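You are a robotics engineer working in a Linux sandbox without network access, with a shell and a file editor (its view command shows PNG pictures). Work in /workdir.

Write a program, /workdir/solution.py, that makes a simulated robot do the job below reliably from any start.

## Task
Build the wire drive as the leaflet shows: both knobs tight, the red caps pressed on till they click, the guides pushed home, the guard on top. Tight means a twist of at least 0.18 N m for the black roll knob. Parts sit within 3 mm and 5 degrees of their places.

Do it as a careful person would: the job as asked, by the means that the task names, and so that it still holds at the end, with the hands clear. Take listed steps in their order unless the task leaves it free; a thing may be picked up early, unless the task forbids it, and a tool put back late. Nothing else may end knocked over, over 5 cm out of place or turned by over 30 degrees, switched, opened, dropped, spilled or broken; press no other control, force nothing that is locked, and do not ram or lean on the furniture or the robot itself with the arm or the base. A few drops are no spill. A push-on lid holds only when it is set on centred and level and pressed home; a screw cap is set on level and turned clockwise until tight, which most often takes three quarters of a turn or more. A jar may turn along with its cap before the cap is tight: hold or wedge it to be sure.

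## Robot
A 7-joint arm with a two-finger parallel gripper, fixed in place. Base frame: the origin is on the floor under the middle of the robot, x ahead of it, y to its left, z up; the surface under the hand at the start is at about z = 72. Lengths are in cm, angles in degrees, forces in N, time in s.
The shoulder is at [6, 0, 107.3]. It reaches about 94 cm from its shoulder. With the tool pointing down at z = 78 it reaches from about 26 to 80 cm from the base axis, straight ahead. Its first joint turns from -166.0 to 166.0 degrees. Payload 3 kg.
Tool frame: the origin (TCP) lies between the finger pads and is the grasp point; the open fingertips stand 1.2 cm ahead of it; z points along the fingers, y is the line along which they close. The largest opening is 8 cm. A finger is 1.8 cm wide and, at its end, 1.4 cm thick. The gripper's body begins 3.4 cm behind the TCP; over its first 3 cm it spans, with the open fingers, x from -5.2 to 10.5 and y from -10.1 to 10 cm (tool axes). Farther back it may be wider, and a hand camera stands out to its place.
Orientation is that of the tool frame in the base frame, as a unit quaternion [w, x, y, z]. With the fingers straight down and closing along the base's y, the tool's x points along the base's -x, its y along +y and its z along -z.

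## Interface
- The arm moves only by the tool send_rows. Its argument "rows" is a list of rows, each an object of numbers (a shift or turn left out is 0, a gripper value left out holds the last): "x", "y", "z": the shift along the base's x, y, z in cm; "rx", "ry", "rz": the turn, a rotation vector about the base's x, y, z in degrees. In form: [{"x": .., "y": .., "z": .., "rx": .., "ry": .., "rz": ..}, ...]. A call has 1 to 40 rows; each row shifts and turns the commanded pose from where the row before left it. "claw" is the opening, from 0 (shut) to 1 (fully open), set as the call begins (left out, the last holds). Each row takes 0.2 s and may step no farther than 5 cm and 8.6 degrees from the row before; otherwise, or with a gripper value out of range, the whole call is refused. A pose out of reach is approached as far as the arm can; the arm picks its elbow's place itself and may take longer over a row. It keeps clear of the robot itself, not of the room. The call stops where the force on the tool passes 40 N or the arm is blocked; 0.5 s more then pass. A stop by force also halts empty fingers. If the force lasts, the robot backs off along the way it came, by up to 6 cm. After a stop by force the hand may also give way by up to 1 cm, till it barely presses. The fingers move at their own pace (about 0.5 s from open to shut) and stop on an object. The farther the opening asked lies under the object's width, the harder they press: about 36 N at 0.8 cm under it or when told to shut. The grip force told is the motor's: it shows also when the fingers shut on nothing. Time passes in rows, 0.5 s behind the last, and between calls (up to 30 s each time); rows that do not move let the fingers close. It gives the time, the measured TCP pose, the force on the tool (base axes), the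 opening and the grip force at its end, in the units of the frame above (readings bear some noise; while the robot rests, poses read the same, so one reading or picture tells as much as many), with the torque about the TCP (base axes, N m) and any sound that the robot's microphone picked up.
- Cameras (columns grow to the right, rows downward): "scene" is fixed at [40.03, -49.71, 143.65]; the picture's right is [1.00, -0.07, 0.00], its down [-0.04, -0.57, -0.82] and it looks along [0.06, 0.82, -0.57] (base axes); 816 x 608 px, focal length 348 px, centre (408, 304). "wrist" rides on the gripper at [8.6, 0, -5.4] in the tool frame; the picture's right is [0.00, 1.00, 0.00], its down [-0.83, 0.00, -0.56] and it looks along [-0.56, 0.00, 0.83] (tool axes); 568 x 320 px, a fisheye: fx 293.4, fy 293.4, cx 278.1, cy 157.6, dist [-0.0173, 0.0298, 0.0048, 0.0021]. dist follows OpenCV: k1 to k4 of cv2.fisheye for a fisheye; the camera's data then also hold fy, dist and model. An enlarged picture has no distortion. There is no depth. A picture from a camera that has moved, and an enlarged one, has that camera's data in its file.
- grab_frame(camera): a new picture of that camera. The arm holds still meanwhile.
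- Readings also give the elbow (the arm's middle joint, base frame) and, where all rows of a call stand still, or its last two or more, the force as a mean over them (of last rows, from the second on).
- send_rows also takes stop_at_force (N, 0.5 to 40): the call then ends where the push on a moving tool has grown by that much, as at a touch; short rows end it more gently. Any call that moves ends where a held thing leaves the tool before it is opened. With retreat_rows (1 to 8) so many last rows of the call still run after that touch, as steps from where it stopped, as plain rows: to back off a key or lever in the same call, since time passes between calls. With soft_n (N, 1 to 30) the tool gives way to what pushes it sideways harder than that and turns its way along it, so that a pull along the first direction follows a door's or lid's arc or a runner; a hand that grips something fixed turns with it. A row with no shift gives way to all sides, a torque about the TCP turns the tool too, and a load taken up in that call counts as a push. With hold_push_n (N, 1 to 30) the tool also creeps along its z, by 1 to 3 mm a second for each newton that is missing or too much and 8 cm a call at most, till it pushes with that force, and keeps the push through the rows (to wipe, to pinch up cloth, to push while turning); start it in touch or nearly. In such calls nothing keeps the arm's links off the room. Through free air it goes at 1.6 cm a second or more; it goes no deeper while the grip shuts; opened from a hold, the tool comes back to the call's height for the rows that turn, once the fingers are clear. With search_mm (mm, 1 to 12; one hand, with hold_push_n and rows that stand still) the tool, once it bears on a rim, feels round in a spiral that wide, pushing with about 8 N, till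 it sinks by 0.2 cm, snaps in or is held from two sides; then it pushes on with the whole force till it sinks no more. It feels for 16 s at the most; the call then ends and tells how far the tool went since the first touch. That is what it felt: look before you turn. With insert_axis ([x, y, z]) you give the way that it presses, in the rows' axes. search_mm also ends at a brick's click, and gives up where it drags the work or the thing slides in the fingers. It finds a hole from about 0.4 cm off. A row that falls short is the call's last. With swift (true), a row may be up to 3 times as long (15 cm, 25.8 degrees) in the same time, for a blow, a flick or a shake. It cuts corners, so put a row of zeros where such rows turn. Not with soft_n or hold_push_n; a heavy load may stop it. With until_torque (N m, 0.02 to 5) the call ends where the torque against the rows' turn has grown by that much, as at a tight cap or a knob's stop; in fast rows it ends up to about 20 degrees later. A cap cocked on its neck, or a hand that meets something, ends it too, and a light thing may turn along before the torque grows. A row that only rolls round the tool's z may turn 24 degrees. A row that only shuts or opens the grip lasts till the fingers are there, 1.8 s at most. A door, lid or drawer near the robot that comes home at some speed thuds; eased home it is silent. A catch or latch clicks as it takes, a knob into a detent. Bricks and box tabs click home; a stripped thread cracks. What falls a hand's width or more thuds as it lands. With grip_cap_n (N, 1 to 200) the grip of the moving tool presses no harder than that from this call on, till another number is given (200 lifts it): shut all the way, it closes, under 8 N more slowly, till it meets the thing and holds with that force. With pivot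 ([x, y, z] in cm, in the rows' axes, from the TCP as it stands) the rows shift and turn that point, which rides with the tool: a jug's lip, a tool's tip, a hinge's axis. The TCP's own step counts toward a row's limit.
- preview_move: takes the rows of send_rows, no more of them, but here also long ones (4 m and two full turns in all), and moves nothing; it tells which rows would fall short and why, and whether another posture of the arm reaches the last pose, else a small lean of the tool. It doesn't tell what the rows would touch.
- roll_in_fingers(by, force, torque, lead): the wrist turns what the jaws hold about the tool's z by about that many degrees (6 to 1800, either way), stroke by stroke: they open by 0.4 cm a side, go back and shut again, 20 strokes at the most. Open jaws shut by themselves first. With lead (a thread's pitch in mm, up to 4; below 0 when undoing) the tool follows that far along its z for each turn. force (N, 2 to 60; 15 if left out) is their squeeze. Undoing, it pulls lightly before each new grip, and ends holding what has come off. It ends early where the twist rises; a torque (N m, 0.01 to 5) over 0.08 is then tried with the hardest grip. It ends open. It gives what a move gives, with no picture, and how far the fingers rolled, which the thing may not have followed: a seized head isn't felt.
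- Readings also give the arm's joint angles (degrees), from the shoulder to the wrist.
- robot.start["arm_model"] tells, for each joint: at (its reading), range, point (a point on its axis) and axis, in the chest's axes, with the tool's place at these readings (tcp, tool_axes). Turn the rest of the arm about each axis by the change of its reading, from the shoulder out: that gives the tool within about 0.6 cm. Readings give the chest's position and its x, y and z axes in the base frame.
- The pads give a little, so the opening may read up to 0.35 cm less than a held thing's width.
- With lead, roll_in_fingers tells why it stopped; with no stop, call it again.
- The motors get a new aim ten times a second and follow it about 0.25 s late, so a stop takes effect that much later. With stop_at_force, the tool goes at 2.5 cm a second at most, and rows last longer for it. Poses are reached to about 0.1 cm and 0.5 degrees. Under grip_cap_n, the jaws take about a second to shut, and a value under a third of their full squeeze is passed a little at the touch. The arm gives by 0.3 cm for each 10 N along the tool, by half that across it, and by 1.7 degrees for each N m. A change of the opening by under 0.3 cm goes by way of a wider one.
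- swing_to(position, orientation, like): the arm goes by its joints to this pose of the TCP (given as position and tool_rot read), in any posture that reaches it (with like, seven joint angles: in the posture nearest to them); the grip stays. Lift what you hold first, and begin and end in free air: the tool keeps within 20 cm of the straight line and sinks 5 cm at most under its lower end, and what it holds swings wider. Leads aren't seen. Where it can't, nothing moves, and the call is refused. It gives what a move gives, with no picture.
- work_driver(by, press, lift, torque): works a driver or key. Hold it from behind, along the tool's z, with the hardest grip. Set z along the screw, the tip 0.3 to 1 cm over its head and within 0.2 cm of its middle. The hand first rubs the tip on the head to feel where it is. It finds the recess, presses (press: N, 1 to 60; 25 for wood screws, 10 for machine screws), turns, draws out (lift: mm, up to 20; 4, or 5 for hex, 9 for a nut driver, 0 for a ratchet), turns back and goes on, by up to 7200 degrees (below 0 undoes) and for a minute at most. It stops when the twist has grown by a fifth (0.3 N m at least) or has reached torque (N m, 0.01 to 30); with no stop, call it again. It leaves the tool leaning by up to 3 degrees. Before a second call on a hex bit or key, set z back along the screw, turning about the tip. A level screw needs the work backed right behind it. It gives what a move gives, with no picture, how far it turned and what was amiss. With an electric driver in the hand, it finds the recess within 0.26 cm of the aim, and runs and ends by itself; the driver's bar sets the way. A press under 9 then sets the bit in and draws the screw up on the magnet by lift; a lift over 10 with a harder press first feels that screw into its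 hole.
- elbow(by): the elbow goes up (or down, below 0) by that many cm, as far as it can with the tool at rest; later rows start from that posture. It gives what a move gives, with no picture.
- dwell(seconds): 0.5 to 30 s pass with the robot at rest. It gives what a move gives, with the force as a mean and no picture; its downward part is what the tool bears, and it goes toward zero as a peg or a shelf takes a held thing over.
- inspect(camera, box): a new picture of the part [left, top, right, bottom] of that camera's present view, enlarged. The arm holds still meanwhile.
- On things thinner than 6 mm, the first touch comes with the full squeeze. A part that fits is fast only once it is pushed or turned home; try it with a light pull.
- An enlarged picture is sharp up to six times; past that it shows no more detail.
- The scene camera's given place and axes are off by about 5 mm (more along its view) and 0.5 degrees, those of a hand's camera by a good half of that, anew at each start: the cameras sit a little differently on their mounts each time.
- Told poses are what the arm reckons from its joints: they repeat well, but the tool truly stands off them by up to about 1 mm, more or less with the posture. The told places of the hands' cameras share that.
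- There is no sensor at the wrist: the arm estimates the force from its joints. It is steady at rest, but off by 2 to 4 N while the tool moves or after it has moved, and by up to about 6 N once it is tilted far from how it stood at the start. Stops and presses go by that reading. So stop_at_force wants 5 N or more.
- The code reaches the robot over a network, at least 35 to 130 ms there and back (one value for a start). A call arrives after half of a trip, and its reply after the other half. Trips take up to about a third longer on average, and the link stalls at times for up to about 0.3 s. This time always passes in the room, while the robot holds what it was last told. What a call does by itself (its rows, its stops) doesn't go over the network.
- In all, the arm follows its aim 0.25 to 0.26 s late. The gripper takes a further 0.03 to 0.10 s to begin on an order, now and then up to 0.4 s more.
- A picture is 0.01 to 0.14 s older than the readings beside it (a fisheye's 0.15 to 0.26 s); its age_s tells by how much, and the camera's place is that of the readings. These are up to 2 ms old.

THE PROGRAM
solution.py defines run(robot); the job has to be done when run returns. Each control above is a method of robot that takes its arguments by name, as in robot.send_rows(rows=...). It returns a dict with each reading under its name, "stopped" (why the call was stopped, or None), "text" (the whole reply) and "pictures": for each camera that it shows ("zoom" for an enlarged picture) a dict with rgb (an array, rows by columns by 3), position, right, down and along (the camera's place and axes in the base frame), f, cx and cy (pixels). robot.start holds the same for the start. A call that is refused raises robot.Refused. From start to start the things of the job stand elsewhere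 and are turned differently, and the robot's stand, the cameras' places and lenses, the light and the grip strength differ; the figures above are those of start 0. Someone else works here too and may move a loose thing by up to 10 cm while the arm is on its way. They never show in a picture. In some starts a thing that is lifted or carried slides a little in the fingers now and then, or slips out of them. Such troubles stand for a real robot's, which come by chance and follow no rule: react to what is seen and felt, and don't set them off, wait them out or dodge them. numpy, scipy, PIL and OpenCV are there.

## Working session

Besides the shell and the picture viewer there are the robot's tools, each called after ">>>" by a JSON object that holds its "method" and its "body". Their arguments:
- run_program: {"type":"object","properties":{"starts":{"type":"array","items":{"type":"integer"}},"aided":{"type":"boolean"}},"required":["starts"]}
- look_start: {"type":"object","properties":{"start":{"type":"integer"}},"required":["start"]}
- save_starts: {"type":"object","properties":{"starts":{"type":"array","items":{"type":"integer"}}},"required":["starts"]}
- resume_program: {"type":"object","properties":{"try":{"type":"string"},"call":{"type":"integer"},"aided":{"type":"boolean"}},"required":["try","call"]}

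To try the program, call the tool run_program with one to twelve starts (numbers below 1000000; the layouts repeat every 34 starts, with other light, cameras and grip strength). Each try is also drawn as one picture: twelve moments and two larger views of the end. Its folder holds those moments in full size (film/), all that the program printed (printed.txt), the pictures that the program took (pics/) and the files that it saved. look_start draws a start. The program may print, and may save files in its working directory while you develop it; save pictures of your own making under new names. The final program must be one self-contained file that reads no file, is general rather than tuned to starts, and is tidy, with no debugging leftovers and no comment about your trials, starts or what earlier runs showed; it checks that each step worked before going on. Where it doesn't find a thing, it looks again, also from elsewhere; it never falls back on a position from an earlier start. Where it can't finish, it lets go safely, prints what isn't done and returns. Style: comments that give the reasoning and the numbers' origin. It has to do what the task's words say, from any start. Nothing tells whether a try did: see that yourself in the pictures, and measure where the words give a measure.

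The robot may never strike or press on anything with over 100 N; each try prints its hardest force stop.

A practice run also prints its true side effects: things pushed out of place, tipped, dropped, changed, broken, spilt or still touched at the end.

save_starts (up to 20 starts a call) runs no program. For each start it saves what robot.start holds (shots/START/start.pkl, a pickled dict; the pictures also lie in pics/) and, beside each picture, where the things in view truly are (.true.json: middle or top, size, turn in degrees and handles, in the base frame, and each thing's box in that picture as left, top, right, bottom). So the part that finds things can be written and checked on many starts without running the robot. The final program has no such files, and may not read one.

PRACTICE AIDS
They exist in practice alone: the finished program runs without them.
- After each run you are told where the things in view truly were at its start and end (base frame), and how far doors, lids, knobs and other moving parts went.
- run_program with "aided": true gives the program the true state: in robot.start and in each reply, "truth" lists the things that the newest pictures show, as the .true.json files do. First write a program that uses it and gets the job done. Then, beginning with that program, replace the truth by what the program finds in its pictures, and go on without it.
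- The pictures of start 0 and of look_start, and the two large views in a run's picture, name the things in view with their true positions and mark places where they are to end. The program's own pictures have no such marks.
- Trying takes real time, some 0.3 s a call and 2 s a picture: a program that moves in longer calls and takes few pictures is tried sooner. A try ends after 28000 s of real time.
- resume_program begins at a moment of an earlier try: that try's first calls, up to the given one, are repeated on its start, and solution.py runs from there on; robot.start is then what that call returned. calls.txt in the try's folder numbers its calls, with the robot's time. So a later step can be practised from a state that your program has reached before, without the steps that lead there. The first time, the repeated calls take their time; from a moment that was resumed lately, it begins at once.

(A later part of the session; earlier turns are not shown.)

```bash
cd /workdir; cat src/30_models.py
```

```text
# ---------------------------------------------------------------------------
# The things. Their sizes were measured in close-up pictures, the order of work is the leaflet's.
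# ---------------------------------------------------------------------------

TABLE = 72.0
BOARD_TOP = TABLE + 1.2
PLATE_TOP = TABLE + 6.2
ALONG_X = Pose(R=turn(EY * 90))     # lays a shape's z along x
SHAFTS = [(-3.4, -2.03), (3.4, -2.03)]
AXLES = [(-3.4, 2.03), (3.4, 2.03)]
PINS = [(-7.2, -4.2), (7.2, 4.2)]
WIRE_HEIGHT = 1.0
BOSS_FACE = 7.4


def housing_shape():
    """Its origin is the middle of the plate's top; x runs from IN to OUT, y towards the motor."""
    plate = (-8.5, 8.5), (-5.5, 5.5)
    arrow = [(-1.79, -4.92), (1.82, -4.92), (1.82, -5.28), (2.7, -4.8), (1.82, -4.32), (1.82, -4.68), (-1.79, -4.68)]
    edges = [rectangle(*plate, 0, 24), rectangle(*plate, -1, 8), rectangle((-0.835, 0.835), (-0.535, 0.535), 0, 8),
             polygon(arrow, 0, 5)]
    motor = cylinder(2.0, 5.0, 11.8).placed(Pose([0, 0, -3.4], turn(EX * -90)))
    solids = [box(*plate, (-1, 0)), box((-7, 7), (-5, 5), (-6, -1), 2), box((-8.5, 8.5), (-6, 6), (-6.2, -5.8)), motor]
    walls = []
    for x, y in SHAFTS:
        hexagonal = hexagon(1.2, 1.335, 3, x, y)
        edges += [hexagonal, ring(0.183, 2.59, 12, x, y)]
        solids += [cylinder(0.62, 0, 1.335, x, y)]
        walls += [(0.3, 1.7, 2.45, x, y)]
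    for x, y in AXLES:
        edges += [ring(1.0, 0.39, 24, x, y), ring(0.293, 2.47, 12, x, y)]
        solids += [cylinder(1.0, 0, 0.39, x, y)]
        walls += [(0.49, 0.39, 1.7, x, y), (0.4, 1.7, 2.35, x, y)]
    for side in (-1, 1):
        boss = (side * 6.01, side * 7.39), (-1.185, 1.185), (0, 2.16)
        edges += [cuboid(*boss, 5)] + [moved_edges(ALONG_X, ring(0.464, x, 12, -WIRE_HEIGHT)) for x in boss[0]]
        solids += [box(*boss)]
    for x, y in grid((-7.2, 7.2), (-4.2, 4.2)):
        edges += [ring(0.6, 5.0, 20, x, y)]
        walls += [(0.6, 0, 5.0, x, y)]
    for x, y in PINS:
        edges += [ring(0.175, 6.0, 10, x, y)]
        walls += [(0.35, 5.0, 5.6, x, y)]
        solids += [cylinder(0.2, 5.6, 6.0, x, y)]
    return Shape(edges, walls, solids)


def board_shape(fittings):
    """Its origin is the middle of its top; y runs away from the robot."""
    spans = (-8.5, 8.5), (-13.5, 13.5)
    return Shape([rectangle(*spans, 0, 30)], solids=[box(*spans, (-1.2, 0))] + fittings)


def peg(x, y, collar, radius, height):
    return cylinder(1.2, 0, collar, x, y) + cylinder(radius, collar, height, x, y)


def rails(x, y):
    return box((x - 0.8, x + 0.8), (y - 1.1, y + 1.1), (0, 0.3))


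def leaflet_shape():
    """Its origin is the middle of its foot. The sheet leans back from there, on a prop."""
    ruled = [((-20.1, y), (20.1, y)) for y in (0.9, 9.9, 18.9)] + [((x, 0.9), (x, 27.9)) for x in (-20.1, -10.05, 20.1)]
    ruled += [((x, 9.9), (x, 27.9)) for x in (0, 10.05)] + [((5, 0.9), (5, 9.9))]
    edges = [rectangle((-21, 21), (0, 30.6), 0, 24)] + [line([*a, 0], [*b, 0], 12) for a, b in ruled]
    tent = convex(np.vstack([grid((-21, 21), (0.2, 19.3), [0]), grid((-21, 21), [15.7], [LEAFLET_HEIGHT])]), 2)
    return Shape([moved_edges(SHEET, np.vstack(edges))], solids=[tent])


def bin_shape():
    """The laundry bin: its origin is the middle of its floor. The pictures show the side towards the boards."""
    edges = [line([-12.1, -13, z], [-12.1, 13, z], 30) for z in (0, 6)]
    edges += [line([-10, y, z], [0, y, z], 15) for y in (-15.35, 15.35) for z in (0, 6)]
    laundry = box((-8, 8), (-11, 11), (6, 8), 2)
    return Shape(edges, solids=[box((-12.2, 12.2), (-15.45, 15.45), (0, 6), 2), laundry])


LEAFLET_HEIGHT = 26.5
SHEET = Pose([0, 0, 0.2], turn(EX * 59.4))
LEAFLET = leaflet_shape()
BIN = bin_shape()
HOUSING = housing_shape()
ROLL_BOARD = board_shape(
    [peg(x, -10, 0.75, 0.6, 1.4) + peg(x, -3.5, 0.6, 0.5, 1.4) + cylinder(0.3, 0, 0.8, x, 3.5) for x in (-4.2, 4.2)]
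    + [box((2.7, 5.7), (8.8, 11.2), (0, 1.0)), rails(-5.1, 10.1)])
GUARD_BOARD = board_shape(
    [peg(x, -10, 0.5, 0.4, 1.1) for x in (-4.5, 4.5)] + [rails(1.1, -4)]
    + [box((x - 0.4, x + 0.4), (3, 11), (0, 0.75)) for x in (-5, 5)])


@dataclass(eq=False)
class Kind:
    """A sort of part. Its origin is its middle, and it goes into its seat along its -z."""
    name: str
    colour: str
    shape: Shape
    half_height: float
    width: float            # across the jaws
    grips: tuple = (0.0,)   # where along its z the pads may take it, the best first
    period: float = 0       # degrees about z after which it is the same; 0 if round
    reversible: bool = False        # whether both ends are alike
    rests: tuple = (0,)     # tilts from upright at which it can be put down, the most useful first
    steady: float = 20      # degrees off level from which it settles when let go: half its tipping angle
    patch: np.ndarray = None        # outline of its coloured part, if that isn't all of it

    @cached_property
    def reach(self):
        return np.linalg.norm(self.shape.solid.wire, axis=1).max()

    @cached_property
    def narrowest(self):
        """The least opening with which the jaws can stand on it, upright or lying."""
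        return min(self.width, 2 * self.half_height) if 90 in self.rests else self.width

    @cached_property
    def outline(self):
        return self.shape.solid.wire if self.patch is None else self.patch


def guide_shape():
    tip = convex(np.vstack([ring(0.45, -1.5, 16)[:, :3], ring(0.2, -2.135, 16)[:, :3]]))
    return Shape([ring(0.746, 2.135, 28), ring(0.746, 0.16, 28), ring(0.2, -2.135, 12)],
                 [(0.746, 0.16, 2.135), (0.45, -1.5, 0.16)], [tip])


BLOCK_SPANS = (-0.775, 0.775), (-0.48, 0.48), (-1.88, 1.88)     # to the middle of its rounded edges
GUARD_SPANS = (-8.2, 8.2), (-5.2, 5.2)

BLOCK = Kind("brass guide block", "brass", Shape(
    [cuboid(*BLOCK_SPANS, 9)] + [moved_edges(ALONG_X, ring(0.12, x, 8)) for x in BLOCK_SPANS[0]],
    solids=[box(*BLOCK_SPANS)]), 1.9, 1.0, grips=(1.0,), period=180, reversible=True, rests=(0, 90), steady=7)
WASHER = Kind("brass thrust washer", "brass", Shape(
    [ring(r, z, n) for r, n in ((1.385, 36), (0.828, 24)) for z in (-0.2, 0.2)], [(1.385, -0.2, 0.2)]),
    0.2, 2.8, reversible=True)
DRIVE_ROLL = Kind("blue drive roll", "blue", Shape(
    [e for z in (-1, 1) for e in (ring(2.0, 0.533 * z, 48), ring(1.5, 0.6 * z, 24), hexagon(1.235, 0.6 * z, 5))],
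    [(2.0, -0.533, 0.533)]),
    0.6, 4.0, period=60, reversible=True, patch=ring(1.5, 0.6, 24)[:, :3])
KNOB = Kind("black roll knob", "black", Shape(
    [ring(0.978, -1.376, 36), ring(0.526, -1.39, 12), lobes(1.214, 0.06, 0.0), lobes(1.214, 0.06, 1.376)],
    [(0.978, -1.376, 0.0)], [cylinder(1.23, 0, 1.376)]),
    1.4, 2.5, grips=(0.7,), period=45, rests=(0, 90, 180), steady=15)
PRESSURE_ROLL = Kind("black pressure roll", "black", Shape(
    [e for z in (-1, 1) for e in (ring(1.997, 0.57 * z, 48), ring(0.62, 0.6 * z, 20))], [(1.997, -0.57, 0.57)]),
    0.6, 4.0, reversible=True)
CAP = Kind("red axle cap", "red", Shape(
    [ring(0.884, -0.638, 36), ring(0.523, -0.638, 16), ring(0.91, 0.288, 12), ring(0.91, 0.546, 24),
     ring(0.751, 0.688, 36)],
    [(0.9, -0.638, 0.546)], [cylinder(0.751, 0.546, 0.688)]), 0.69, 1.8, rests=(0, 90, 180))
INLET_GUIDE, OUTLET_GUIDE = (Kind(name, colour, guide_shape(), 2.14, 1.5, grips=(1.75, 2.35), rests=(90,), steady=12)
                             for name, colour in (("white inlet guide", "white"), ("brass outlet guide", "brass")))
GUARD = Kind("amber guard", "amber", Shape(
    [rectangle(*GUARD_SPANS, -0.8, 24), ring(0.98, 1.22, 24), ring(0.98, -0.8, 24)]
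    + [ring(0.39, -0.8, 12, *pin) for pin in PINS],
    [(0.98, -0.8, 1.2)], [box(*GUARD_SPANS, (-1.2, -0.8))]), 1.2, 2.0, grips=(0.4,), period=180)
GUIDES = INLET_GUIDE, OUTLET_GUIDE
LOOSE_KINDS = [BLOCK, WASHER, DRIVE_ROLL, KNOB, PRESSURE_ROLL, CAP, INLET_GUIDE, OUTLET_GUIDE]


@dataclass(eq=False)
class Seat:
    """Where a part belongs in the housing's frame. It goes in from `run` out along its z, meets
    the close fit at `rim`, and may be let go at `drop`: to slide home by its weight, or to be pushed."""
    kind: Kind
    pose: Pose
    run: float
    rim: float
    drop: float = 0.0

    @property
    def solid(self):
        return self.kind.shape.solid.placed(self.pose)


SEATS = (
    [Seat(BLOCK, Pose([0, 0, 0.9]), 1.0, 1.0)]
    + [Seat(WASHER, Pose([x, y, 0.2]), 2.6, 1.35, 0.6) for x, y in SHAFTS]
    + [Seat(DRIVE_ROLL, Pose([x, y, WIRE_HEIGHT]), 2.2, 0.95, 0.5) for x, y in SHAFTS]
    + [Seat(KNOB, Pose([x, y, 3.0]), 1.0, 1.0) for x, y in SHAFTS]
    + [Seat(PRESSURE_ROLL, Pose([x, y, WIRE_HEIGHT]), 2.1, 2.1, 0.9) for x, y in AXLES]
    + [Seat(CAP, Pose([x, y, 2.3]), 0.9, 0.9) for x, y in AXLES]
    + [Seat(kind, Pose([side * (BOSS_FACE - 0.16), 0, WIRE_HEIGHT], turn(EY * side * 90)), 2.3, 1.7, 1.26)
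       for kind, side in ((INLET_GUIDE, -1), (OUTLET_GUIDE, 1))]
    + [Seat(GUARD, Pose([0, 0, 6.2]), 1.0, 1.0)])


# The hand, in the tool frame.

def pad_edges(opening):
    """The dark pads' borders that the wrist camera sees."""
    edges = []
    for side in (-1, 1):
        def at(x, y, z):
            return [x, side * (opening / 2 + y), z]
        edges += [line(at(0.87, 0.932, -0.5), at(0.87, 0.932, 0.85), 14),
                  line(at(-0.83, 0.812, -0.56), at(0.82, 0.812, -0.56), 14),
                  line(at(-0.86, 0.12, -0.56), at(-0.86, 0.7, -0.56), 8),
                  line(at(0.87, 0.12, 0.95), at(0.87, 0.8, 0.95), 8)]
    return Shape(edges)


# Their outlines were felt by touching a pin.
FINGER = (box((-0.9, 0.9), (0, 1.4), (-0.6, 1.2))
          + convex(np.vstack([grid((-0.9, 0.9), (0.8, 1.45), [-0.5]), grid((-1.0, 1.0), (1.1, 2.35), [-2.1]),
                              grid((-1.1, 1.1), (1.3, 2.9), [-3.4])])))
CAMERA_OUTLINE = (7.6, -5.3), (9.7, -4.85), (10.6, -5.2), (11.1, -6.9), (10.6, -8.2), (7.6, -8.2)      # x, z
PALM = (convex(np.vstack([grid((-1.75, 1.75), (-9.6, 9.6), [-3.4]), grid((-2.05, 2.05), (-10.2, 10.2), [-4.6]),
                          grid((-2.5, 2.5), (-10.2, 10.2), [-6.4]), grid((-3.1, 3.1), (-10.2, 10.2), [-10.6])]), 0.6)
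        + box((-5.2, -2.9), (-1.6, 1.6), (-7.8, -4.3), 1.0)
        + convex(np.vstack([grid([x], (-1.5, 1.5), [z]) for x, z in CAMERA_OUTLINE]), 1.0)
        + box((3.0, 9.5), (-1.5, 1.5), (-12, -7.5), 2.0)        # its stalk
        + cylinder(5.5, -24, -10.6))


FINGER_SKIN, PALM_SKIN = FINGER.skin(0.5), PALM.skin(1.0)


def jaws(opening):
    return [level([0, side * opening / 2, 0], 90 - side * 90) for side in (-1, 1)]


def fingers(opening):
    return union(FINGER.placed(jaw) for jaw in jaws(opening))


def finger_skin(opening):
    return np.vstack([jaw(FINGER_SKIN) for jaw in jaws(opening)])
```

```bash
cd /workdir; cat src/35_find.py src/40_survey.py
```

```text
# ---------------------------------------------------------------------------
# Finding parts
# ---------------------------------------------------------------------------

@dataclass(eq=False)
class Part:
    kind: Kind
    pose: Pose
    score: float = 1.0

    @property
    def solid(self):
        return self.kind.shape.solid.placed(self.pose)


def matched(old, new, kind):
    """The new pose of a part, with its end and spin as near the old ones as its symmetry allows."""
    axis = new.axis * (np.sign(new.axis @ old.axis) if kind.reversible else 1)
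    pose = Pose(new.p, shortest_turn(old.axis, axis) @ old.R)
    return spun(pose, wrap(heading(new.R[:, 0] @ pose.R), kind.period)) if kind.period >= 60 else pose


def disc(radius):
    return cv2.getStructuringElement(cv2.MORPH_ELLIPSE, (2 * max(1, int(radius)) + 1,) * 2)


def tones(view, white):
    """Brightness, redness and yellowness, all relative to the table's colour. Measured:
    wood 0.6, 0.2, 0.3; brass 0.6, 0.2, 0.8; blue 0.5, -0.5, -0.6; red 0.5, 1.0, 0.1; black 0.3, 0, 0."""
    colour = (cv2.GaussianBlur(view.rgb, (0, 0), 0.8).astype(np.float32) + 2) / np.float32(white)
    red, green, blue = np.moveaxis(colour, -1, 0)
    return colour.mean(-1), np.log(red / green), np.log(green / blue)


def ramp(values, zero, one):
    return np.clip((values - zero) / (one - zero), 0, 1)


def colour_map(view, colour, white):
    """How well each pixel has the colour, from 0 to 1. The limits are wide, as the parts mirror their surroundings."""
    bright, red, yellow = tones(view, white)
    if colour == "brass":       # the amber guard is redder
        return ramp(yellow, 0.3, 0.65) * ramp(red - 0.2 * yellow, 0.32, 0.22) * ramp(bright, 0.12, 0.25)
    if colour == "blue":
        return ramp(yellow, -0.2, -0.5) * ramp(red, -0.1, -0.35)
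    if colour == "red":
        return ramp(red, 0.35, 0.75) * ramp(yellow, 0.6, 0.35)
    if colour == "table":
        return ramp(bright, 0.5, 0.65) * ramp(abs(red), 0.2, 0.12) * ramp(abs(yellow), 0.25, 0.15)
    # White and black parts are small grey things brighter or darker than their surroundings.
    grey = ramp(abs(red), 0.22, 0.12) * ramp(abs(yellow), 0.3, 0.15)
    width, operation = (2.2, cv2.MORPH_OPEN) if colour == "white" else (5.0, cv2.MORPH_CLOSE)
    side = int(width * view.scale(view.on_plane(view.centre, BOARD_TOP)))
    ratio = bright / cv2.morphologyEx(bright, operation, np.ones((side, side), np.uint8))
    if colour == "white":
        return grey * ramp(ratio, 1.0, 1.2) * ramp(bright, 0.6, 0.85)
    return grey * ramp(ratio, 0.95, 0.3) * ramp(bright, 0.07, 0.13)        # the housing's foot is blacker still


def seeds(colours, scale):
    """Pixels in the middle of part-sized patches of a colour map, the strongest and widest first."""
    found = []
    for least in (0.65, 0.42):
        mask = cv2.morphologyEx((colours > least).astype(np.uint8), cv2.MORPH_OPEN, disc(0.1 * scale))
        for contour in cv2.findContours(mask, cv2.RETR_CCOMP, cv2.CHAIN_APPROX_SIMPLE)[0]:
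            if cv2.contourArea(contour) < 4 * scale ** 2:       # fills the bores
                cv2.fillPoly(mask, [contour], 1)
        depth = cv2.distanceTransform(np.pad(mask, 1), cv2.DIST_L2, 5)[1:-1, 1:-1]
        while depth.max() > 0.3 * scale:
            _, width, _, pixel = cv2.minMaxLoc(depth)
            if width < 2.8 * scale and all(np.hypot(*(pixel - other)) > 0.7 * scale for other in found):
                found.append(np.array(pixel, float))
            cv2.circle(depth, pixel, int(1.5 * width + 0.8 * scale), 0, -1)
    return found


def silhouette(view, solid):
    mask = np.zeros(view.size[::-1], np.uint8)
    for _, wire in solid.pieces:
        cv2.fillConvexPoly(mask, cv2.convexHull(np.clip(view.pixels(wire), -9999, 9999).round().astype(np.int32)), 1)
    return mask


def lies(kind):
    """The ways in which a part may lie, as (tilt from upright, rotation)."""
    def all_round(tilt, step, spin=0, period=360):
        return [(tilt, turn(EZ * yaw) @ turn(EY * tilt) @ turn(EZ * spin)) for yaw in range(0, period, step)]

    if kind is BLOCK:
        return all_round(0, 15, 0, 180) + all_round(90, 12, 0, 180) + all_round(90, 12, 90, 180)
    if kind in GUIDES:
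        return all_round(90, 10)
    flat = all_round(0, 20 if kind is DRIVE_ROLL else 360, 0, 60)
    if kind.reversible:
        steep = all_round(48, 24) + all_round(68, 18) + all_round(90, 12, 0, 180)
        return flat + all_round(14, 45) + all_round(28, 30) + steep * (kind is not WASHER)
    return flat + all_round(180, 360) + all_round(85, 15) + all_round(22, 45) + all_round(158, 45)


def flattened(kind, pose):
    """The pose in which the part lies flat on an end or on its side, if there is one within 9 degrees."""
    for axis in (EZ, -EZ, unit(pose.axis * [1, 1, 0])):
        R = shortest_turn(pose.axis, axis) @ pose.R
        if kind is BLOCK and abs(axis[2]) < 0.5:
            face = R[:, np.argmax(abs(R[2]))]
            R = shortest_turn(face, EZ * np.sign(face[2])) @ R
        if np.linalg.norm(turn_vector(R @ pose.R.T)) < 9:
            return Pose(pose.p, R)
    return None


class Finder:
    """Finds loose parts in one view, given the fixed things that they can rest on, and others that only hide them."""

    def __init__(self, view, white, furniture, screens):
        self.view, self.white, self.furniture, self.screens = view, white, furniture, furniture + screens

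    def colours(self, name, settled=Solid()):
        """The colour's map, without the hand and the parts of that colour that have their place."""
        taken = cv2.dilate(silhouette(self.view, self.view.hand + settled), disc(6))
        return np.float32(colour_map(self.view, name, self.white) * (1 - taken))

    def ground(self, pixel):
        """The point of the furniture that the pixel shows."""
        ray = np.linspace(self.view.on_plane(pixel, PLATE_TOP + 0.3), self.view.on_plane(pixel, TABLE), 40)
        return ray[np.argmax(self.furniture.distance(ray) < 0.1)]

    def set_on(self, kind, pose, height):
        """Slides the pose along its ray till the part's lowest point is at that height."""
        lowest = (kind.shape.solid.wire @ pose.R[2]).min()
        return Pose(self.view.on_plane(self.view.pixels(pose.p), height - lowest), pose.R)

    def guesses(self, kind, seed, ground, colours):
        """For each way of lying, the best place near the seed and its rating."""
        ticks = np.arange(-1.5, 1.51, 0.12)
        shifts = grid(ticks, ticks, [0])
        shifts = shifts[np.linalg.norm(shifts, axis=1) < 1.55]
        spots = 0.7 * kind.outline[::len(kind.outline) // 16]
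        for _, R in lies(kind):
            pose = self.set_on(kind, Pose(self.view.on_plane(seed, ground), R), ground)
            coloured = sample(colours, self.view.pixels(pose(spots) + shifts[:, None])).mean(1)
            likely = coloured > 0.7 * coloured.max()
            if likely.any():
                rating = rate_shifts(kind.shape, pose, self.view, shifts[likely], 0.06) * (1 + coloured[likely])
                yield rating.max(), kind, pose.shifted(shifts[likely][rating.argmax()])

    def settle(self, kind, guess):
        """Fitted poses with their merits: a free one, and those in which it leans or lies on a known level.
        The level gives the distance far better than the part's size does. Odd poses are the rarer ones."""
        view, screens = self.view, self.screens.near(np.linspace(guess.p + EZ * 2, self.view.eye, 30), 3)
        spins = np.arange(0, kind.period, 15) if 0 < kind.period < 180 else [0]
        free, agreement = max((fit(kind.shape, spun(guess, spin), [view], [0.4, 0.4, 0.5, 10, 10, 10],
                                   [0.2, 0.15, 0.1, 0.06, 0.04], screens) for spin in spins), key=lambda f: f[1])
        yield free, 0.8 * agreement
        flat, leaning = flattened(kind, free), []
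        if flat is None:
            flat = flattened(kind, Pose(guess.p, shortest_turn(free.axis, guess.axis) @ free.R))
            leaning = [(free, 3, 0.9)]
        for pose, play, merit in leaning + [(flat, 0.3, 1.0)] * (flat is not None):
            for height in (TABLE, BOARD_TOP, BOARD_TOP + 0.8, PLATE_TOP):
                rest = self.set_on(kind, pose, height)
                if abs(rest.p[2] - pose.p[2]) < 1.5 and self.rests(kind, rest):
                    rest, agreement = fit(kind.shape, rest, [view], [0.2, 0.2, 0.03, play, play, 5],
                                          [0.15, 0.1, 0.06, 0.04], screens)
                    yield rest, merit * agreement

    def rests(self, kind, pose):
        """Whether it touches the furniture there, neither afloat nor sunk in."""
        wire = kind.shape.solid.wire
        return abs(self.furniture.distance(pose(np.vstack([wire, wire * [1, 1, 0]]))).min()) < 0.45

    def judge(self, kind, pose, agreement, colours):
        """Scores a pose by its edges and by the colour being inside it rather than around it."""
        shape = kind.shape.solid if kind.patch is None else Solid([(None, kind.patch)])
        inner = silhouette(self.view, Solid((None, pose(wire)) for _, wire in shape.pieces))
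        around = cv2.dilate(inner, disc(0.35 * self.view.scale(pose.p))) > inner
        points = pose(0.7 * kind.outline)
        shown = self.view.shows(points + EZ * 0.6, self.screens)
        if shown.mean() < 0.75 or not around.any():
            return 0.0
        contrast = ramp(np.median(colours[inner > 0]) - colours[around].mean(), 0, 0.3 if kind.colour == "black" else 0.7)
        return agreement * np.sqrt(contrast * shown.mean()) * (1.0 if self.rests(kind, pose) else 0.8)

    def which_end(self, cap):
        """A cap looks much the same from both ends, but for its dark bore. Seen from the side, it may be either way."""
        toward = cap.axis @ unit(self.view.eye - cap.p)
        rings = [cap(ring(r, 0.65 * np.sign(toward), 12)[:, :3]) for r in (0.2, 0.65)]
        middle, rim = sample(self.view.smooth, self.view.pixels(np.array(rings))).mean((1, 2))
        return cap if abs(toward) < 0.2 or (middle < 0.9 * rim) == (toward < 0) else cap * Pose(R=turn(EX * 180))

    def fitted(self, kind, guess, colours):
        for pose, merit in self.settle(kind, self.which_end(guess) if kind is CAP else guess):
            if kind is not CAP or self.which_end(pose) is pose:
                yield Part(kind, pose, self.judge(kind, pose, merit, colours))

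    def identify(self, seed, ground, kinds, colours):
        """The ways in which the best guesses at a seed fit."""
        guesses = sorted((g for kind in kinds for g in self.guesses(kind, seed, ground, colours)), key=lambda g: -g[0])
        tried = []
        for rating, kind, pose in guesses:
            if rating < 0.8 * guesses[0][0] or len(tried) == 6:
                break
            if not any(kind is other and angle_between(pose.axis, axis) < 18 for other, axis in tried):
                tried.append((kind, pose.axis))
                yield from self.fitted(kind, pose, colours)

    def track(self, part, colours):
        """The ways in which a known part fits near the place where it was."""
        ticks = np.arange(-0.8, 0.81, 0.08)
        shifts = grid(ticks, ticks, [0])
        rating = rate_shifts(part.kind.shape, part.pose, self.view, shifts, 0.06, self.screens)
        return self.fitted(part.kind, part.pose.shifted(shifts[rating.argmax()]), colours) if rating.any() else []

    def parts(self, kinds, maps, known, wanted):
        """The parts of those kinds, from their colours' maps, whose places are `wanted`; the surest first."""
        scale = self.view.scale(self.view.on_plane(self.view.centre, BOARD_TOP))
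        parts = []
        for name, colours in maps.items():
            for part in known:
                if part.kind.colour == name and wanted(part.pose.p) and self.view.shows(part.pose.p[None])[0]:
                    parts += self.track(part, colours)
            for seed in seeds(colours, scale):
                point = self.ground(seed)
                explained = any(part.score > 0.65 and silhouette(self.view, part.solid)[int(seed[1]), int(seed[0])]
                                for part in parts)
                hidden = self.screens.hides(self.view.on_plane(seed[None], point[2] + 2.5), self.view.eye, -0.3)[0]
                if wanted(point) and not explained and not hidden:
                    parts += self.identify(seed, point[2], [kind for kind in kinds if kind.colour == name], colours)
        kept = []
        for part in sorted(parts, key=lambda part: -part.score):
            if part.score > 0.35 and all(other.solid.distance(part.pose.p)[0] > 0.8 for other in kept):
                kept.append(part)
        return kept


# ---------------------------------------------------------------------------
# Finding the large things
# ---------------------------------------------------------------------------

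BOARD_OFFSET = 22.0     # from the table's frame to either board
BIN_OFFSET = 47.0       # and to the bin
CLUTTER_HEIGHT = 4.5    # the stack of shirts is 3.9 cm high


def table_colour(views):
    """The table fills most of a picture's pale, bright part."""
    pixels = np.vstack([view.rgb[::4, ::4].reshape(-1, 3) for view in views]).astype(float)
    pale = pixels.min(1) > 0.65 * pixels.max(1)
    return np.median(pixels[pale & (pixels.mean(1) >= np.median(pixels[pale].mean(1)))], 0)


def wood_map(view, white):
    """Takes in the amber guard, but not the yellow tray or the red cloth."""
    bright, red, yellow = tones(view, white)
    return ramp(yellow, 0.08, 0.2) * ramp(yellow, 1.1, 0.85) * ramp(red, 0.03, 0.12) * ramp(red - yellow, 0.2, 0.05) * ramp(bright, 0.2, 0.3)


def find_table(views):
    """A frame between the two boards, x from the roll board to the guard board. It is sought
    in a plan of 1 cm cells, as the place with wood at both boards and none around them."""
    ticks, wood = np.arange(-110, 111), 0
    cells = grid(ticks, ticks, [BOARD_TOP])
    for view in views:
        pixels = view.pixels(cells).reshape(len(ticks), -1, 2)
        wood = np.maximum(wood, sample(np.float32(wood_map(view, table_colour([view]))), pixels) * view.inside(pixels))
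    options = []
    for yaw in range(0, 360, 3):
        u, v, _ = abs(level([0, 0, 0], yaw).local(grid(np.arange(-38, 39), np.arange(-38, 39), [0]))).T.reshape(3, 77, 77)
        outside = np.maximum(abs(u - BOARD_OFFSET) - 8.5, v - 13.5)
        rating = cv2.filter2D(wood, -1, np.select([outside < 0, outside < 4], [1.0, -1.0]))
        rating = np.where(abs(wrap(heading(cells) - yaw - 90)) < 60, rating.ravel(), -1)      # y points away
        options.append((rating.max(), yaw, cells[rating.argmax()]))
    _, yaw, middle = max(options, key=lambda option: option[0])
    return level([*middle[:2], TABLE], yaw)


def find_shape(shape, around, reach, yaws, views, screens=Solid(), step=0.4, play=0.2):
    """Finds a level thing by its edges, within reach of a pose and turned from it by about one
    of the yaws. `play` is the doubt about its height, with which that about its tilt grows."""
    ticks = np.arange(-reach, reach + 0.01, step)
    shifts, guesses = grid(ticks, ticks, [0]), []
    for yaw in yaws:
        pose = spun(around, yaw)
        rating = sum(rate_shifts(shape, pose, view, shifts, 0.4 * step, screens) for view in views)
        guesses.append((rating.max(), pose.shifted(shifts[rating.argmax()])))
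    spread, reaches = [1, 1, play, 25 * play ** 2, 25 * play ** 2, 5], [1.5 * step, step, 0.3, 0.2, 0.12, 0.1]
    guesses.sort(key=lambda guess: -guess[0])
    return max((fit(shape, pose, views, spread, reaches, screens) for _, pose in guesses[:5]), key=lambda found: found[1])


def find_guard(around, reach, yaws, views, screens):
    """The guard may lie on its rails, on a board or on the table."""
    best = around, 0.0
    for height in (around.p[2], BOARD_TOP + 1.2, TABLE + 1.2):
        if best[1] < 0.6:
            found = find_shape(GUARD.shape, level([*around.p[:2], height], around.yaw), reach, yaws, views, screens, play=0.45)
            best = max(best, found, key=lambda found: found[1])
    return Part(GUARD, *best)


def find_leaflet(table, views):
    """Its eleven drawings are darker than the paper between them; its ruled lines then give the exact place."""
    drawings = np.vstack([grid((-15, -5, 5, 15), (14, 23), [0]), grid((-15, -2.5, 12.5), [5.2], [0])])
    paper = np.vstack([grid((-20, -10, 0, 10, 20), (12, 16, 21, 25), [0]), grid((-20, -10, 5, 20), (3, 7), [0])])
    shifts, yaws = grid(np.arange(-25, 25), np.arange(13, 40, 0.7), [0]) @ table.R.T, np.arange(-30, 31, 3)
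    ratings = np.zeros((len(yaws), len(shifts)))
    for view in views:
        shade = cv2.GaussianBlur(np.log(view.smooth.mean(2)), (0, 0), view.scale(table(EY * 25)))
        mask = np.float32(np.pad(1 - silhouette(view, view.hand)[1:-1, 1:-1], 1))
        for rating, yaw in zip(ratings, yaws):
            means, counts = [], []
            for spots in (paper, drawings):
                pixels = view.shifted_pixels((spun(table, yaw) * SHEET)(spots), shifts)
                seen = sample(mask, pixels)
                means.append((sample(shade, pixels) * seen).sum(1) / (seen.sum(1) + 1e-6))
                counts.append(seen.mean(1))
            rating += np.minimum(means[0] - means[1], 0.3) * np.minimum(*counts)
    fits = []
    for _ in range(4):
        i, j = np.unravel_index(ratings.argmax(), ratings.shape)
        fits.append(find_shape(LEAFLET, spun(table, yaws[i]).shifted(shifts[j]), 3, range(-6, 7), views[1:], step=0.2))
        ratings[:, np.linalg.norm(shifts - shifts[j], axis=1) < 4] = -np.inf
    return max(fits, key=lambda found: found[1])


def find_clutter(table, views, white, known):
    """Columns (x, y, top) on a 1 cm grid over the other large things beside the boards: shirts, a tray,
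    a cloth. A place is free if any picture shows table or wood behind it."""
    u, v = np.arange(-56, 57), np.arange(-24, 36)
    points = table(grid(u, v, [1.0]))
    taken = (known.distance(points) > 1.5) & (abs(grid(u, v)[:, 0]) > BOARD_OFFSET + 6)
    for view in views:
        bare = np.float32(np.maximum(wood_map(view, white), colour_map(view, "table", white)))
        taken &= ~view.shows(points, known) | (sample(bare, view.pixels(points[None]))[0] < 0.5)
    large = cv2.morphologyEx(np.uint8(taken).reshape(len(u), -1), cv2.MORPH_OPEN, np.ones((5, 5), np.uint8))
    return points[cv2.dilate(large, disc(1)).ravel() > 0] + EZ * (CLUTTER_HEIGHT - 1)


def shrunk(columns, by):
    """The columns that lie so many cells inside the outline, and a little lower."""
    neighbours = cKDTree(columns[:, :2]).query_ball_point(columns[:, :2], by + 0.1, return_length=True)
    return columns[neighbours == neighbours.max(initial=0)] - EZ * by / 2
```

```bash
cd /workdir; cat src/50_arm.py; cat src/60_look.py
```

```text
# ---------------------------------------------------------------------------
# The arm
# ---------------------------------------------------------------------------

DOWN = np.diag([-1.0, 1.0, -1.0])      # fingers down, the camera looking towards +x
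ROW_SHIFT, ROW_TURN, ROW_ROLL, MAX_ROWS = 4.5, 8.3, 23, 40    # just inside the limits of send_rows
FULL_OPENING = 8.0


def tool_axes(yaw, pitch=0.0):
    """Fingers down and the camera looking along yaw; pitch > 0 lifts the camera."""
    return about(EZ, yaw) @ about(EY, pitch) @ DOWN


def tool_yaw(R):
    return heading(R[..., 1]) - 90


class Kinematics:
    """What the arm reaches with its elbow up. The sizes are those of robot.start["arm_model"]."""
    UPPER, FORE = 32.66, 39.28      # shoulder to elbow, elbow to wrist
    CRANK = 12.1                    # angle between the forearm's axis and the line to the elbow
    ASIDE, AHEAD = 8.8, 20.7        # from the wrist to the TCP, across and along the tool
    SPAN = 24.0, 71.3               # shoulder to wrist, with the elbow a little inside its limits
    WRIST = 5.2                     # its radius about the hinge

    def __init__(self, start):
        chest = Pose(start["chest position"], np.array(start["chest axes"]).T)
        self.shoulder = chest(start["arm_model"]["point"][1])

    def bearing(self, point):
        return heading(point - self.shoulder)

    def radius(self, point):
        return np.linalg.norm((point - self.shoulder)[..., :2], axis=-1)

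    def solve(self, poses):
        """Whether the poses are in easy reach, points along the wrist's hinge, and the last joint's turn from its middle."""
        z = poses.axis
        hinge = unit(np.cross(EZ, poses.p - self.shoulder))     # the sixth joint's axis
        for _ in range(6):
            offset = unit(np.cross(z, hinge))
            wrist = poses.p - self.AHEAD * z - self.ASIDE * offset
            span = np.linalg.norm(wrist - self.shoulder, axis=-1)
            side = unit(np.cross(EZ, wrist - self.shoulder))
            cosine = (span ** 2 + self.FORE ** 2 - self.UPPER ** 2) / (2 * span * self.FORE)
            dip = np.arccos(np.clip(cosine, -1, 1))[..., None] + np.radians(self.CRANK)
            straight = unit(wrist - self.shoulder)
            forearm = np.cos(dip) * straight + np.sin(dip) * np.cross(side, straight)
            # With tool and forearm nearly in line the arm swings its elbow instead of its wrist.
            across = np.cross(forearm, z)
            hinge = unit(across * np.sign(dot(across, side) + 0.1)[..., None] + 0.15 * side)
        bend = np.degrees(np.arctan2(dot(forearm, offset), dot(forearm, z)))
        roll = wrap(np.degrees(np.arctan2(dot(offset, poses.R[..., 1]), -dot(offset, poses.R[..., 0]))) + 45)
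        most_roll = np.interp(angle_between(forearm, z), [10, 35], [100, 152])     # the joint allows 164
        ok = (span > self.SPAN[0]) & (span < self.SPAN[1]) & (bend > -24) & (abs(roll) < most_roll)
        return ok, np.array([wrist + hinge * left for left in (0, 4, 8)]), roll     # the forearm passes on the left

    def twist(self, pose):
        """The tool's yaw, unwrapped so that the last joint stays within its range."""
        rough = self.bearing(pose.p) + 45 - self.solve(pose)[2]
        return rough + wrap(tool_yaw(pose.R) - rough)


class Arm:
    """Sends the rows, and keeps the latest readings and the commanded pose."""

    def __init__(self, robot):
        self.robot = robot
        self.joints = Kinematics(robot.start)
        self.read(robot.start)
        self.aim = self.pose
        self.lens = View(robot.start["pictures"]["wrist"]).within(self.pose)
        self.heard = ""

    def read(self, reply):
        w, x, y, z = reply["tool_rot"]
        self.pose = Pose(reply["position"], Rotation.from_quat([x, y, z, w]).as_matrix())
        self.force = np.array(reply.get("mean force", reply["wrist_force"]))
        self.opening = reply["opening"]
        self.reply = reply

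    def call(self, control, aim=None, **arguments):
        """Runs a control. Rows count from the commanded pose, which is `aim` if all went
        as sent. Otherwise it is reckoned from the measured pose and the arm's give."""
        self.read(getattr(self.robot, control)(**arguments))
        self.heard += str(self.reply.get("heard", ""))
        give = self.pose.R @ (self.force @ self.pose.R * [0.015, 0.015, 0.03])
        felt = self.pose.shifted(-give if np.linalg.norm(self.force) > 3.5 else 0)
        if aim is None or self.reply["stopped"] or np.linalg.norm(aim.p - felt.p) > 0.3:
            self.aim = felt
        else:
            # Joint friction scatters single readings, so they are only blended in.
            self.aim = Pose(aim.p + 0.2 * (felt.p - aim.p), turn(0.2 * turn_vector(felt.R @ aim.R.T)) @ aim.R)
        return self.reply

    def blend(self, a, b, share):
        """The pose that share of the way from a to b, turning the way the last joint allows."""
        yaw_a, yaw_b = self.joints.twist(a), self.joints.twist(b)
        lean_a = about(EZ, -yaw_a) @ a.R
        lean = turn_vector(about(EZ, -yaw_b) @ b.R @ lean_a.T)
        R = about(EZ, yaw_a + share * (yaw_b - yaw_a)) @ about(lean, share) @ lean_a
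        return Pose(a.p + np.multiply.outer(share, b.p - a.p), R)

    def between(self, a, b, step, step_turn):
        """Poses from a to b, one for each row."""
        R = self.blend(a, b, np.linspace(0, 1, 11)).R
        turned = 10 * np.linalg.norm(turn_vector(R[1:] @ R[:-1].swapaxes(1, 2)), axis=1).max()
        n = int(np.ceil(max(np.linalg.norm(b.p - a.p) / step, turned / step_turn)))
        return list(self.blend(a, b, np.arange(1, n + 1) / n))

    def rows(self, poses):
        steps = [np.r_[b.p - a.p, turn_vector(b.R @ a.R.T)] for a, b in zip([self.aim] + poses, poses)]
        return [dict(zip(("x", "y", "z", "rx", "ry", "rz"), step.tolist())) for step in steps]

    def path(self, start, goals, step=ROW_SHIFT, step_turn=ROW_TURN):
        """One pose for each row. It waits a row at each corner, which the arm would cut."""
        poses = []
        for a, b in zip([start, *goals], goals):
            if not alike(a, b, 0.002, 0.02):
                poses += poses[-1:] + self.between(a, b, step, step_turn)
        return poses or [goals[-1]]

    def move(self, *goals, step=ROW_SHIFT, settle=0, **options):
        """Goes through the goals in straight lines. True unless it was stopped."""
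        return self.follow(self.path(self.aim, goals, step) + [goals[-1]] * settle, **options)

    def follow(self, poses, **options):
        rows = self.rows(poses)
        for i in range(0, len(rows), MAX_ROWS):
            if self.call("send_rows", poses[i:i + MAX_ROWS][-1], rows=rows[i:i + MAX_ROWS], **options)["stopped"]:
                return False
        return True

    def trim(self, goal, point, axis):
        """Joint friction leaves the tool up to 1 mm off. This aims further till, seen along
        the axis, the point of the tool is where the goal has it."""
        for _ in range(4):
            miss = goal(point) - self.pose(point)
            miss -= axis * (miss @ axis)
            if np.linalg.norm(miss) < 0.025:
                break
            self.move(self.aim.shifted(miss))

    def roll(self, angle, sink=0.0):
        """Turns the upright tool about itself, which may go in longer rows than other turns."""
        n = int(abs(angle) / ROW_ROLL) + 1
        aim = Pose(self.aim.p - EZ * sink, about(EZ, angle) @ self.aim.R)
        return not self.call("send_rows", aim, rows=[{"rz": angle / n, "z": -sink / n}] * n)["stopped"]

    def set_opening(self, width, **options):
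        claw = float(np.clip(width / FULL_OPENING, 0, 1))
        self.call("send_rows", self.aim, rows=[{}], claw=claw, **options)
        return self.opening

    @property
    def hand(self):
        return (fingers(self.opening) + Solid(PALM.pieces[:1])).placed(self.pose)

    def calibrate(self):
        """The camera sits up to 0.8 cm off its told place. The pads, which it always sees, say how."""
        view, pads = self.picture(self.pose(EZ * 0.3), 6.5).within(self.pose), pad_edges(self.opening)
        view.hand = Solid()
        shifts = grid(*[np.arange(-0.96, 0.97, 0.08)] * 3)
        rough = Pose(shifts[rate_shifts(pads, Pose(), view, shifts, 0.06).argmax()])
        found, agreement = fit(pads, rough, [view], [1, 1, 1, 0, 0, 0], [0.2, 0.12, 0.06, 0.05])
        self.lens.camera = found.inverse() * self.lens.camera
        return agreement

    def picture(self, point, radius):
        """An enlarged wrist picture of what lies within `radius` of the point."""
        target = self.pose.local(point)
        half = max(self.lens.f * np.arctan(radius / np.linalg.norm(target - self.lens.eye)), self.lens.size[0] / 12)
        middle = np.clip(self.lens.pixels(target), 20, self.lens.size - 20)
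        # The box has to stay within the frame; the enlargement is square about its middle.
        half = np.minimum(half, np.minimum(middle, self.lens.size - middle))
        reply = self.robot.inspect(camera="wrist", box=np.r_[middle - half, middle + half].tolist())
        # The camera's told place strays by 1 mm from the told tool, to which it is in truth fixed.
        return View(reply["pictures"]["zoom"], self.pose * self.lens.camera, self.hand)


# ---------------------------------------------------------------------------
# Getting about and looking
# ---------------------------------------------------------------------------

SURE = 0.5      # share of a thing's edges that a picture has to bear out; right fits give 0.6 to 0.9
FAIR = 0.45     # the same for a large thing, or one whose place is all but known; wrong fits give under 0.3


class Setback(Exception):
    """An attempt has gone wrong in a way that a new one may mend."""


class Scout:
    """Moves the hand about the bench and keeps track of what is where."""

    def __init__(self, robot):
        self.arm = Arm(robot)
        self.bench = Bench()
        self.white = None       # the table's colour in the wrist camera
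        self.hold = None
        self.setbacks = 0       # in a row
        self.bumped = False     # whether the hand may have pushed the housing
        self.shunned = []       # grasps on the way to which the hand met something

    def planner(self, but=None):
        return Planner(self.arm, self.bench.obstacles(but), self.bench.clutter)

    def check_grip(self):
        if self.hold and abs(self.arm.opening - self.hold.width) > 0.45:
            raise Setback("it slipped in the fingers")

    def go(self, *goals, **options):
        """A move through free air."""
        arrived = self.arm.move(*goals, **options) and alike(self.arm.pose, goals[-1], 0.8, 4)
        self.check_grip()
        if not arrived:
            self.bumped = self.bench.housing is not None
            raise Setback("the hand did not get there")

    def travel(self, planner, goal, opening=None):
        """Goes to the goal. The fingers take a new opening once the hand has risen clear."""
        if opening is None:
            load = self.hold.solid.wire if self.hold else np.zeros((0, 3))
            self.go(*planner.route(goal, load, self.arm.opening), settle=1)
        else:
            risen, *corners = planner.route(goal, np.zeros((0, 3)), opening)
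            if risen.p[2] > self.arm.aim.p[2] + 0.6:
                self.go(risen)
            self.go(risen, *corners, settle=1, claw=opening / FULL_OPENING)

    def approach(self, goal, force=8, step=0.5, settle=0):
        """A slow move that ends at a touch. Gives how far it is from the goal."""
        self.arm.move(goal, step=step, settle=settle, stop_at_force=force)
        self.check_grip()
        return np.linalg.norm(goal.p - self.arm.pose.p)

    def face(self, planner, point, distances, yaw=None, **options):
        """Takes the camera to the best place at one of the distances from a point: after each setback, to another side."""
        yaw = (self.arm.joints.bearing(point) if yaw is None else yaw) + (0, 40, -40)[self.setbacks % 3]
        place = planner.viewpoint(point, distances, yaw, **options)
        if not place:
            raise Setback("there is no place to look from")
        self.travel(planner, place.tool, None if self.hold else FULL_OPENING)

    def view_from(self, planner, point, radius, *where, **options):
        self.face(planner, point, *where, **options)
        return self.arm.picture(point, radius)

    def survey(self):
        """Finds everything in six pictures, keeping above the leaflet till that is found. Later surveys seek the parts."""
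        bench, robot, first = self.bench, self.arm.robot, self.bench.housing is None
        if first:
            fixed_views = [View(robot.grab_frame(camera=name)["pictures"][name]) for name in ("scene", "wrist")]
            bench.table = find_table(fixed_views)
        unknown = Planner(self.arm, box((-45, 45), (-20, 45), (0, LEAFLET_HEIGHT), 5).placed(bench.table))
        planner = unknown if first else self.planner()
        spots = bench.table([(-22, -7, 0), (-22, 10, 0), (0, 10, 0), (0, -7, 0), (23, -7, 0), (23, 10, 0)])
        views = [self.view_from(planner, spot, 24, [37, 40, 44], bench.table.yaw + 90, pitches=(20, 10, 0, -10))
                 for spot in spots]
        if first:
            self.find_furniture(fixed_views[0], views)
        else:
            self.find_boards(views)
        bench.loose = []
        if bench.wanted(GUARD):
            rails_middle = bench.table * Pose([BOARD_OFFSET, 7, BOARD_TOP - TABLE + 2.0])
            guard = find_guard(rails_middle, 14, range(0, 180, 4), views[4:], bench.drive)
            bench.loose += [guard] * (guard.score > SURE)
        bench.clutter = find_clutter(bench.table, views, self.white, bench.obstacles())
        for view in views:
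            bench.note(self.sightings(view, on_drive=not first), overrule=False)
        # Parts that lie right beside the clutter were taken for some of it.
        parts = union(part.solid for part in bench.believed())
        bench.clutter = bench.clutter[parts.distance(bench.clutter * [1, 1, 0] + EZ * BOARD_TOP) > 1]

    def find_boards(self, views):
        """True if the survey's views show both boards. They stand loose, and may have been pushed."""
        raised, yaws = self.bench.table.shifted(EZ * (BOARD_TOP - TABLE)), range(-16, 17, 2)
        left, a = find_shape(ROLL_BOARD, raised * Pose(-EX * BOARD_OFFSET), 6, yaws, views[:2], play=0.01)
        right, b = find_shape(GUARD_BOARD, raised * Pose(EX * BOARD_OFFSET), 6, yaws, views[4:], play=0.01)
        if min(a, b) > FAIR:
            self.bench.boards = ROLL_BOARD.solid.placed(left) + GUARD_BOARD.solid.placed(right)
        return min(a, b) > FAIR

    def find_furniture(self, scene, views):
        bench = self.bench
        self.white = table_colour(views)
        bench.table = table = find_table([scene] + views)
        leaflet, a = find_leaflet(table, [scene] + [views[i] for i in (1, 2, 5)])
        housing, b = find_shape(HOUSING, table.shifted(EZ * (PLATE_TOP - TABLE)), 14, range(0, 360, 6), views[2:3],
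                                step=0.5)
        laundry, c = find_shape(BIN, table * Pose(EX * BIN_OFFSET), 7, range(-12, 13, 2), views[4:], play=0.01)
        if min(a, b, c) < FAIR or not self.find_boards(views):
            raise Setback("the boards, the leaflet, the bin and the housing were not all found")
        bench.leaflet, bench.bin, bench.housing = LEAFLET.solid.placed(leaflet), BIN.solid.placed(laundry), housing

    def finder(self, view):
        bench = self.bench
        guard = union(part.solid for part in bench.likeliest(GUARD))
        return Finder(view, self.white, TABLE_TOP + bench.boards + bench.drive, bench.leaflet + bench.bin + guard)

    def sightings(self, view, on_drive):
        """The loose parts in a view. The drive is searched only on demand, as its own details pass for parts."""
        bench, finder = self.bench, self.finder(view)
        drive, fitted = bench.drive, bench.fitted()

        def possible(point):
            u, v, _ = bench.table.local(point)
            return abs(u) < 46 and -23 < v < 32 and (on_drive or drive.distance(point)[0] > 0.15)

        kinds = list(filter(bench.wanted, LOOSE_KINDS))
        maps = {name: finder.colours(name, bench.fitted(name)) for name in sorted({kind.colour for kind in kinds})}
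        parts = [part for part in finder.parts(kinds, maps, bench.believed(), possible)
                 if fitted.distance(part.pose.p)[0] > 0.1 and bench.leaflet.distance(part.pose.p)[0] > 0]
        # The rims of the tray and the bin, the leaflet's margin and the drive's foot and edges look much like parts.
        for part in parts:
            u, v, _ = bench.table.local(part.pose.p)
            grey = part.kind.colour in ("black", "white")
            if abs(u) > 34.5 or abs(v) > 20.5 or grey and (drive + bench.leaflet).distance(part.solid.wire).min() < 0.5:
                part.score *= 0.75
        return parts

    def update(self, view, on_drive=False):
        """Brings the list of loose parts up to date. One that the view should show and doesn't loses credit."""
        bench = self.bench
        for part in bench.loose:
            if part.kind is not GUARD and view.shows(part.pose(part.kind.outline) + EZ, bench.drive, 10).all():
                part.score /= 2
        bench.note(self.sightings(view, on_drive), overrule=True)
        bench.loose = [part for part in bench.loose if part.score > 0.15]

    def look_at(self, part):
        """The part as a picture from here shows it, if it is still about there."""
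        kind = part.kind
        view = self.arm.picture(part.pose.p, max(4.0, kind.reach + 1))
        if kind is GUARD:
            found = find_guard(part.pose, 2.4, range(-9, 10, 3), [view], self.bench.drive)
            return found if found.score > SURE else None
        finder = self.finder(view)
        colours = finder.colours(kind.colour)
        found = [other for other in finder.track(part, colours) if other.score > 0.35
                 and angle_between(matched(part.pose, other.pose, kind).axis, part.pose.axis) < 20]
        if found:
            return max(found, key=lambda other: other.score)
        # Half hidden, it can't be fitted. Its place stands if its colour is in whatever shows of it.
        spots = part.pose(0.7 * kind.outline)
        spots = spots[view.shows(spots + EZ * 0.3, finder.screens)]
        return part if len(spots) < 4 or sample(colours, view.pixels(spots[None])).mean() > 0.4 else None

    def visit(self, part):
        """Takes a close look at a part and its neighbours, and a wide one if it isn't there. Gives it as seen."""
        bench, point = self.bench, part.pose.p
        on_drive, planner = bench.drive.distance(point)[0] < 2.5, self.planner()
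        bench.loose.remove(part)        # if the hand can't get there, a new survey has to find it again
        if part.kind is GUARD:
            view = self.view_from(planner, point, 20, [32, 37])
            found = find_guard(part.pose, 12, range(0, 180, 4), [view], bench.drive)
            bench.loose += [found] * (found.score > SURE)
        else:
            view = self.view_from(planner, point, 6.5, [19, 23, 28])
            bench.loose.append(part)
            self.update(view, on_drive)
        for seen in bench.likeliest(part.kind):
            if seen is not part and seen.score > 0.37 and np.linalg.norm(seen.pose.p - point) < (17 if part.kind is GUARD else 2):
                return seen
        bench.loose = [other for other in bench.loose if other is not part]
        if part.score > 0.2:
            self.update(self.view_from(self.planner(), point, 16, [31, 36]), on_drive)
        return None

    def measure_housing(self, view, screens, narrow):
        """Corrects the housing's pose, also after it has been pushed a little. True if the view shows it.
        A narrow view tells the distance poorly, so there the height stays as it was."""
        bench, shape = self.bench, self.bench.drive_shape
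        ticks = np.arange(-0.48, 0.49, 0.08)
        shifts = grid(ticks, ticks, [0] if narrow else ticks[3:-3])
        pose = bench.housing.shifted(shifts[rate_shifts(shape, bench.housing, view, shifts, 0.05, screens).argmax()])
        spread = [0.2, 0.2, 0, 0, 0, 0.5] if narrow else [0.2, 0.2, 0.2, 0.15, 0.15, 0.5]
        reaches = [0.15, 0.1, 0.06, 0.04, 0.04]
        pose, agreement = fit(shape, pose, [view], spread, reaches, screens)
        if agreement < SURE:
            pose = find_shape(shape, bench.housing, 2.4, range(-12, 13, 2), [view], screens, step=0.2, play=0.01)[0]
            pose, agreement = fit(shape, pose, [view], spread, reaches, screens)
        if agreement > 0.45:
            bench.housing = pose
        return agreement > 0.45

    def find_housing(self):
        """Looks for the housing from high above, for when it is no longer where it was."""
        bench = self.bench
        view = self.view_from(self.planner(), bench.housing.p, 20, [34, 38])
        pose, agreement = find_shape(bench.drive_shape, level([*bench.housing.p[:2], PLATE_TOP], bench.housing.yaw), 13,
                                     range(-90, 91, 5), [view], step=0.5)
        if agreement < 0.4:
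            raise Setback("the housing is not to be seen")
        bench.housing = pose
```

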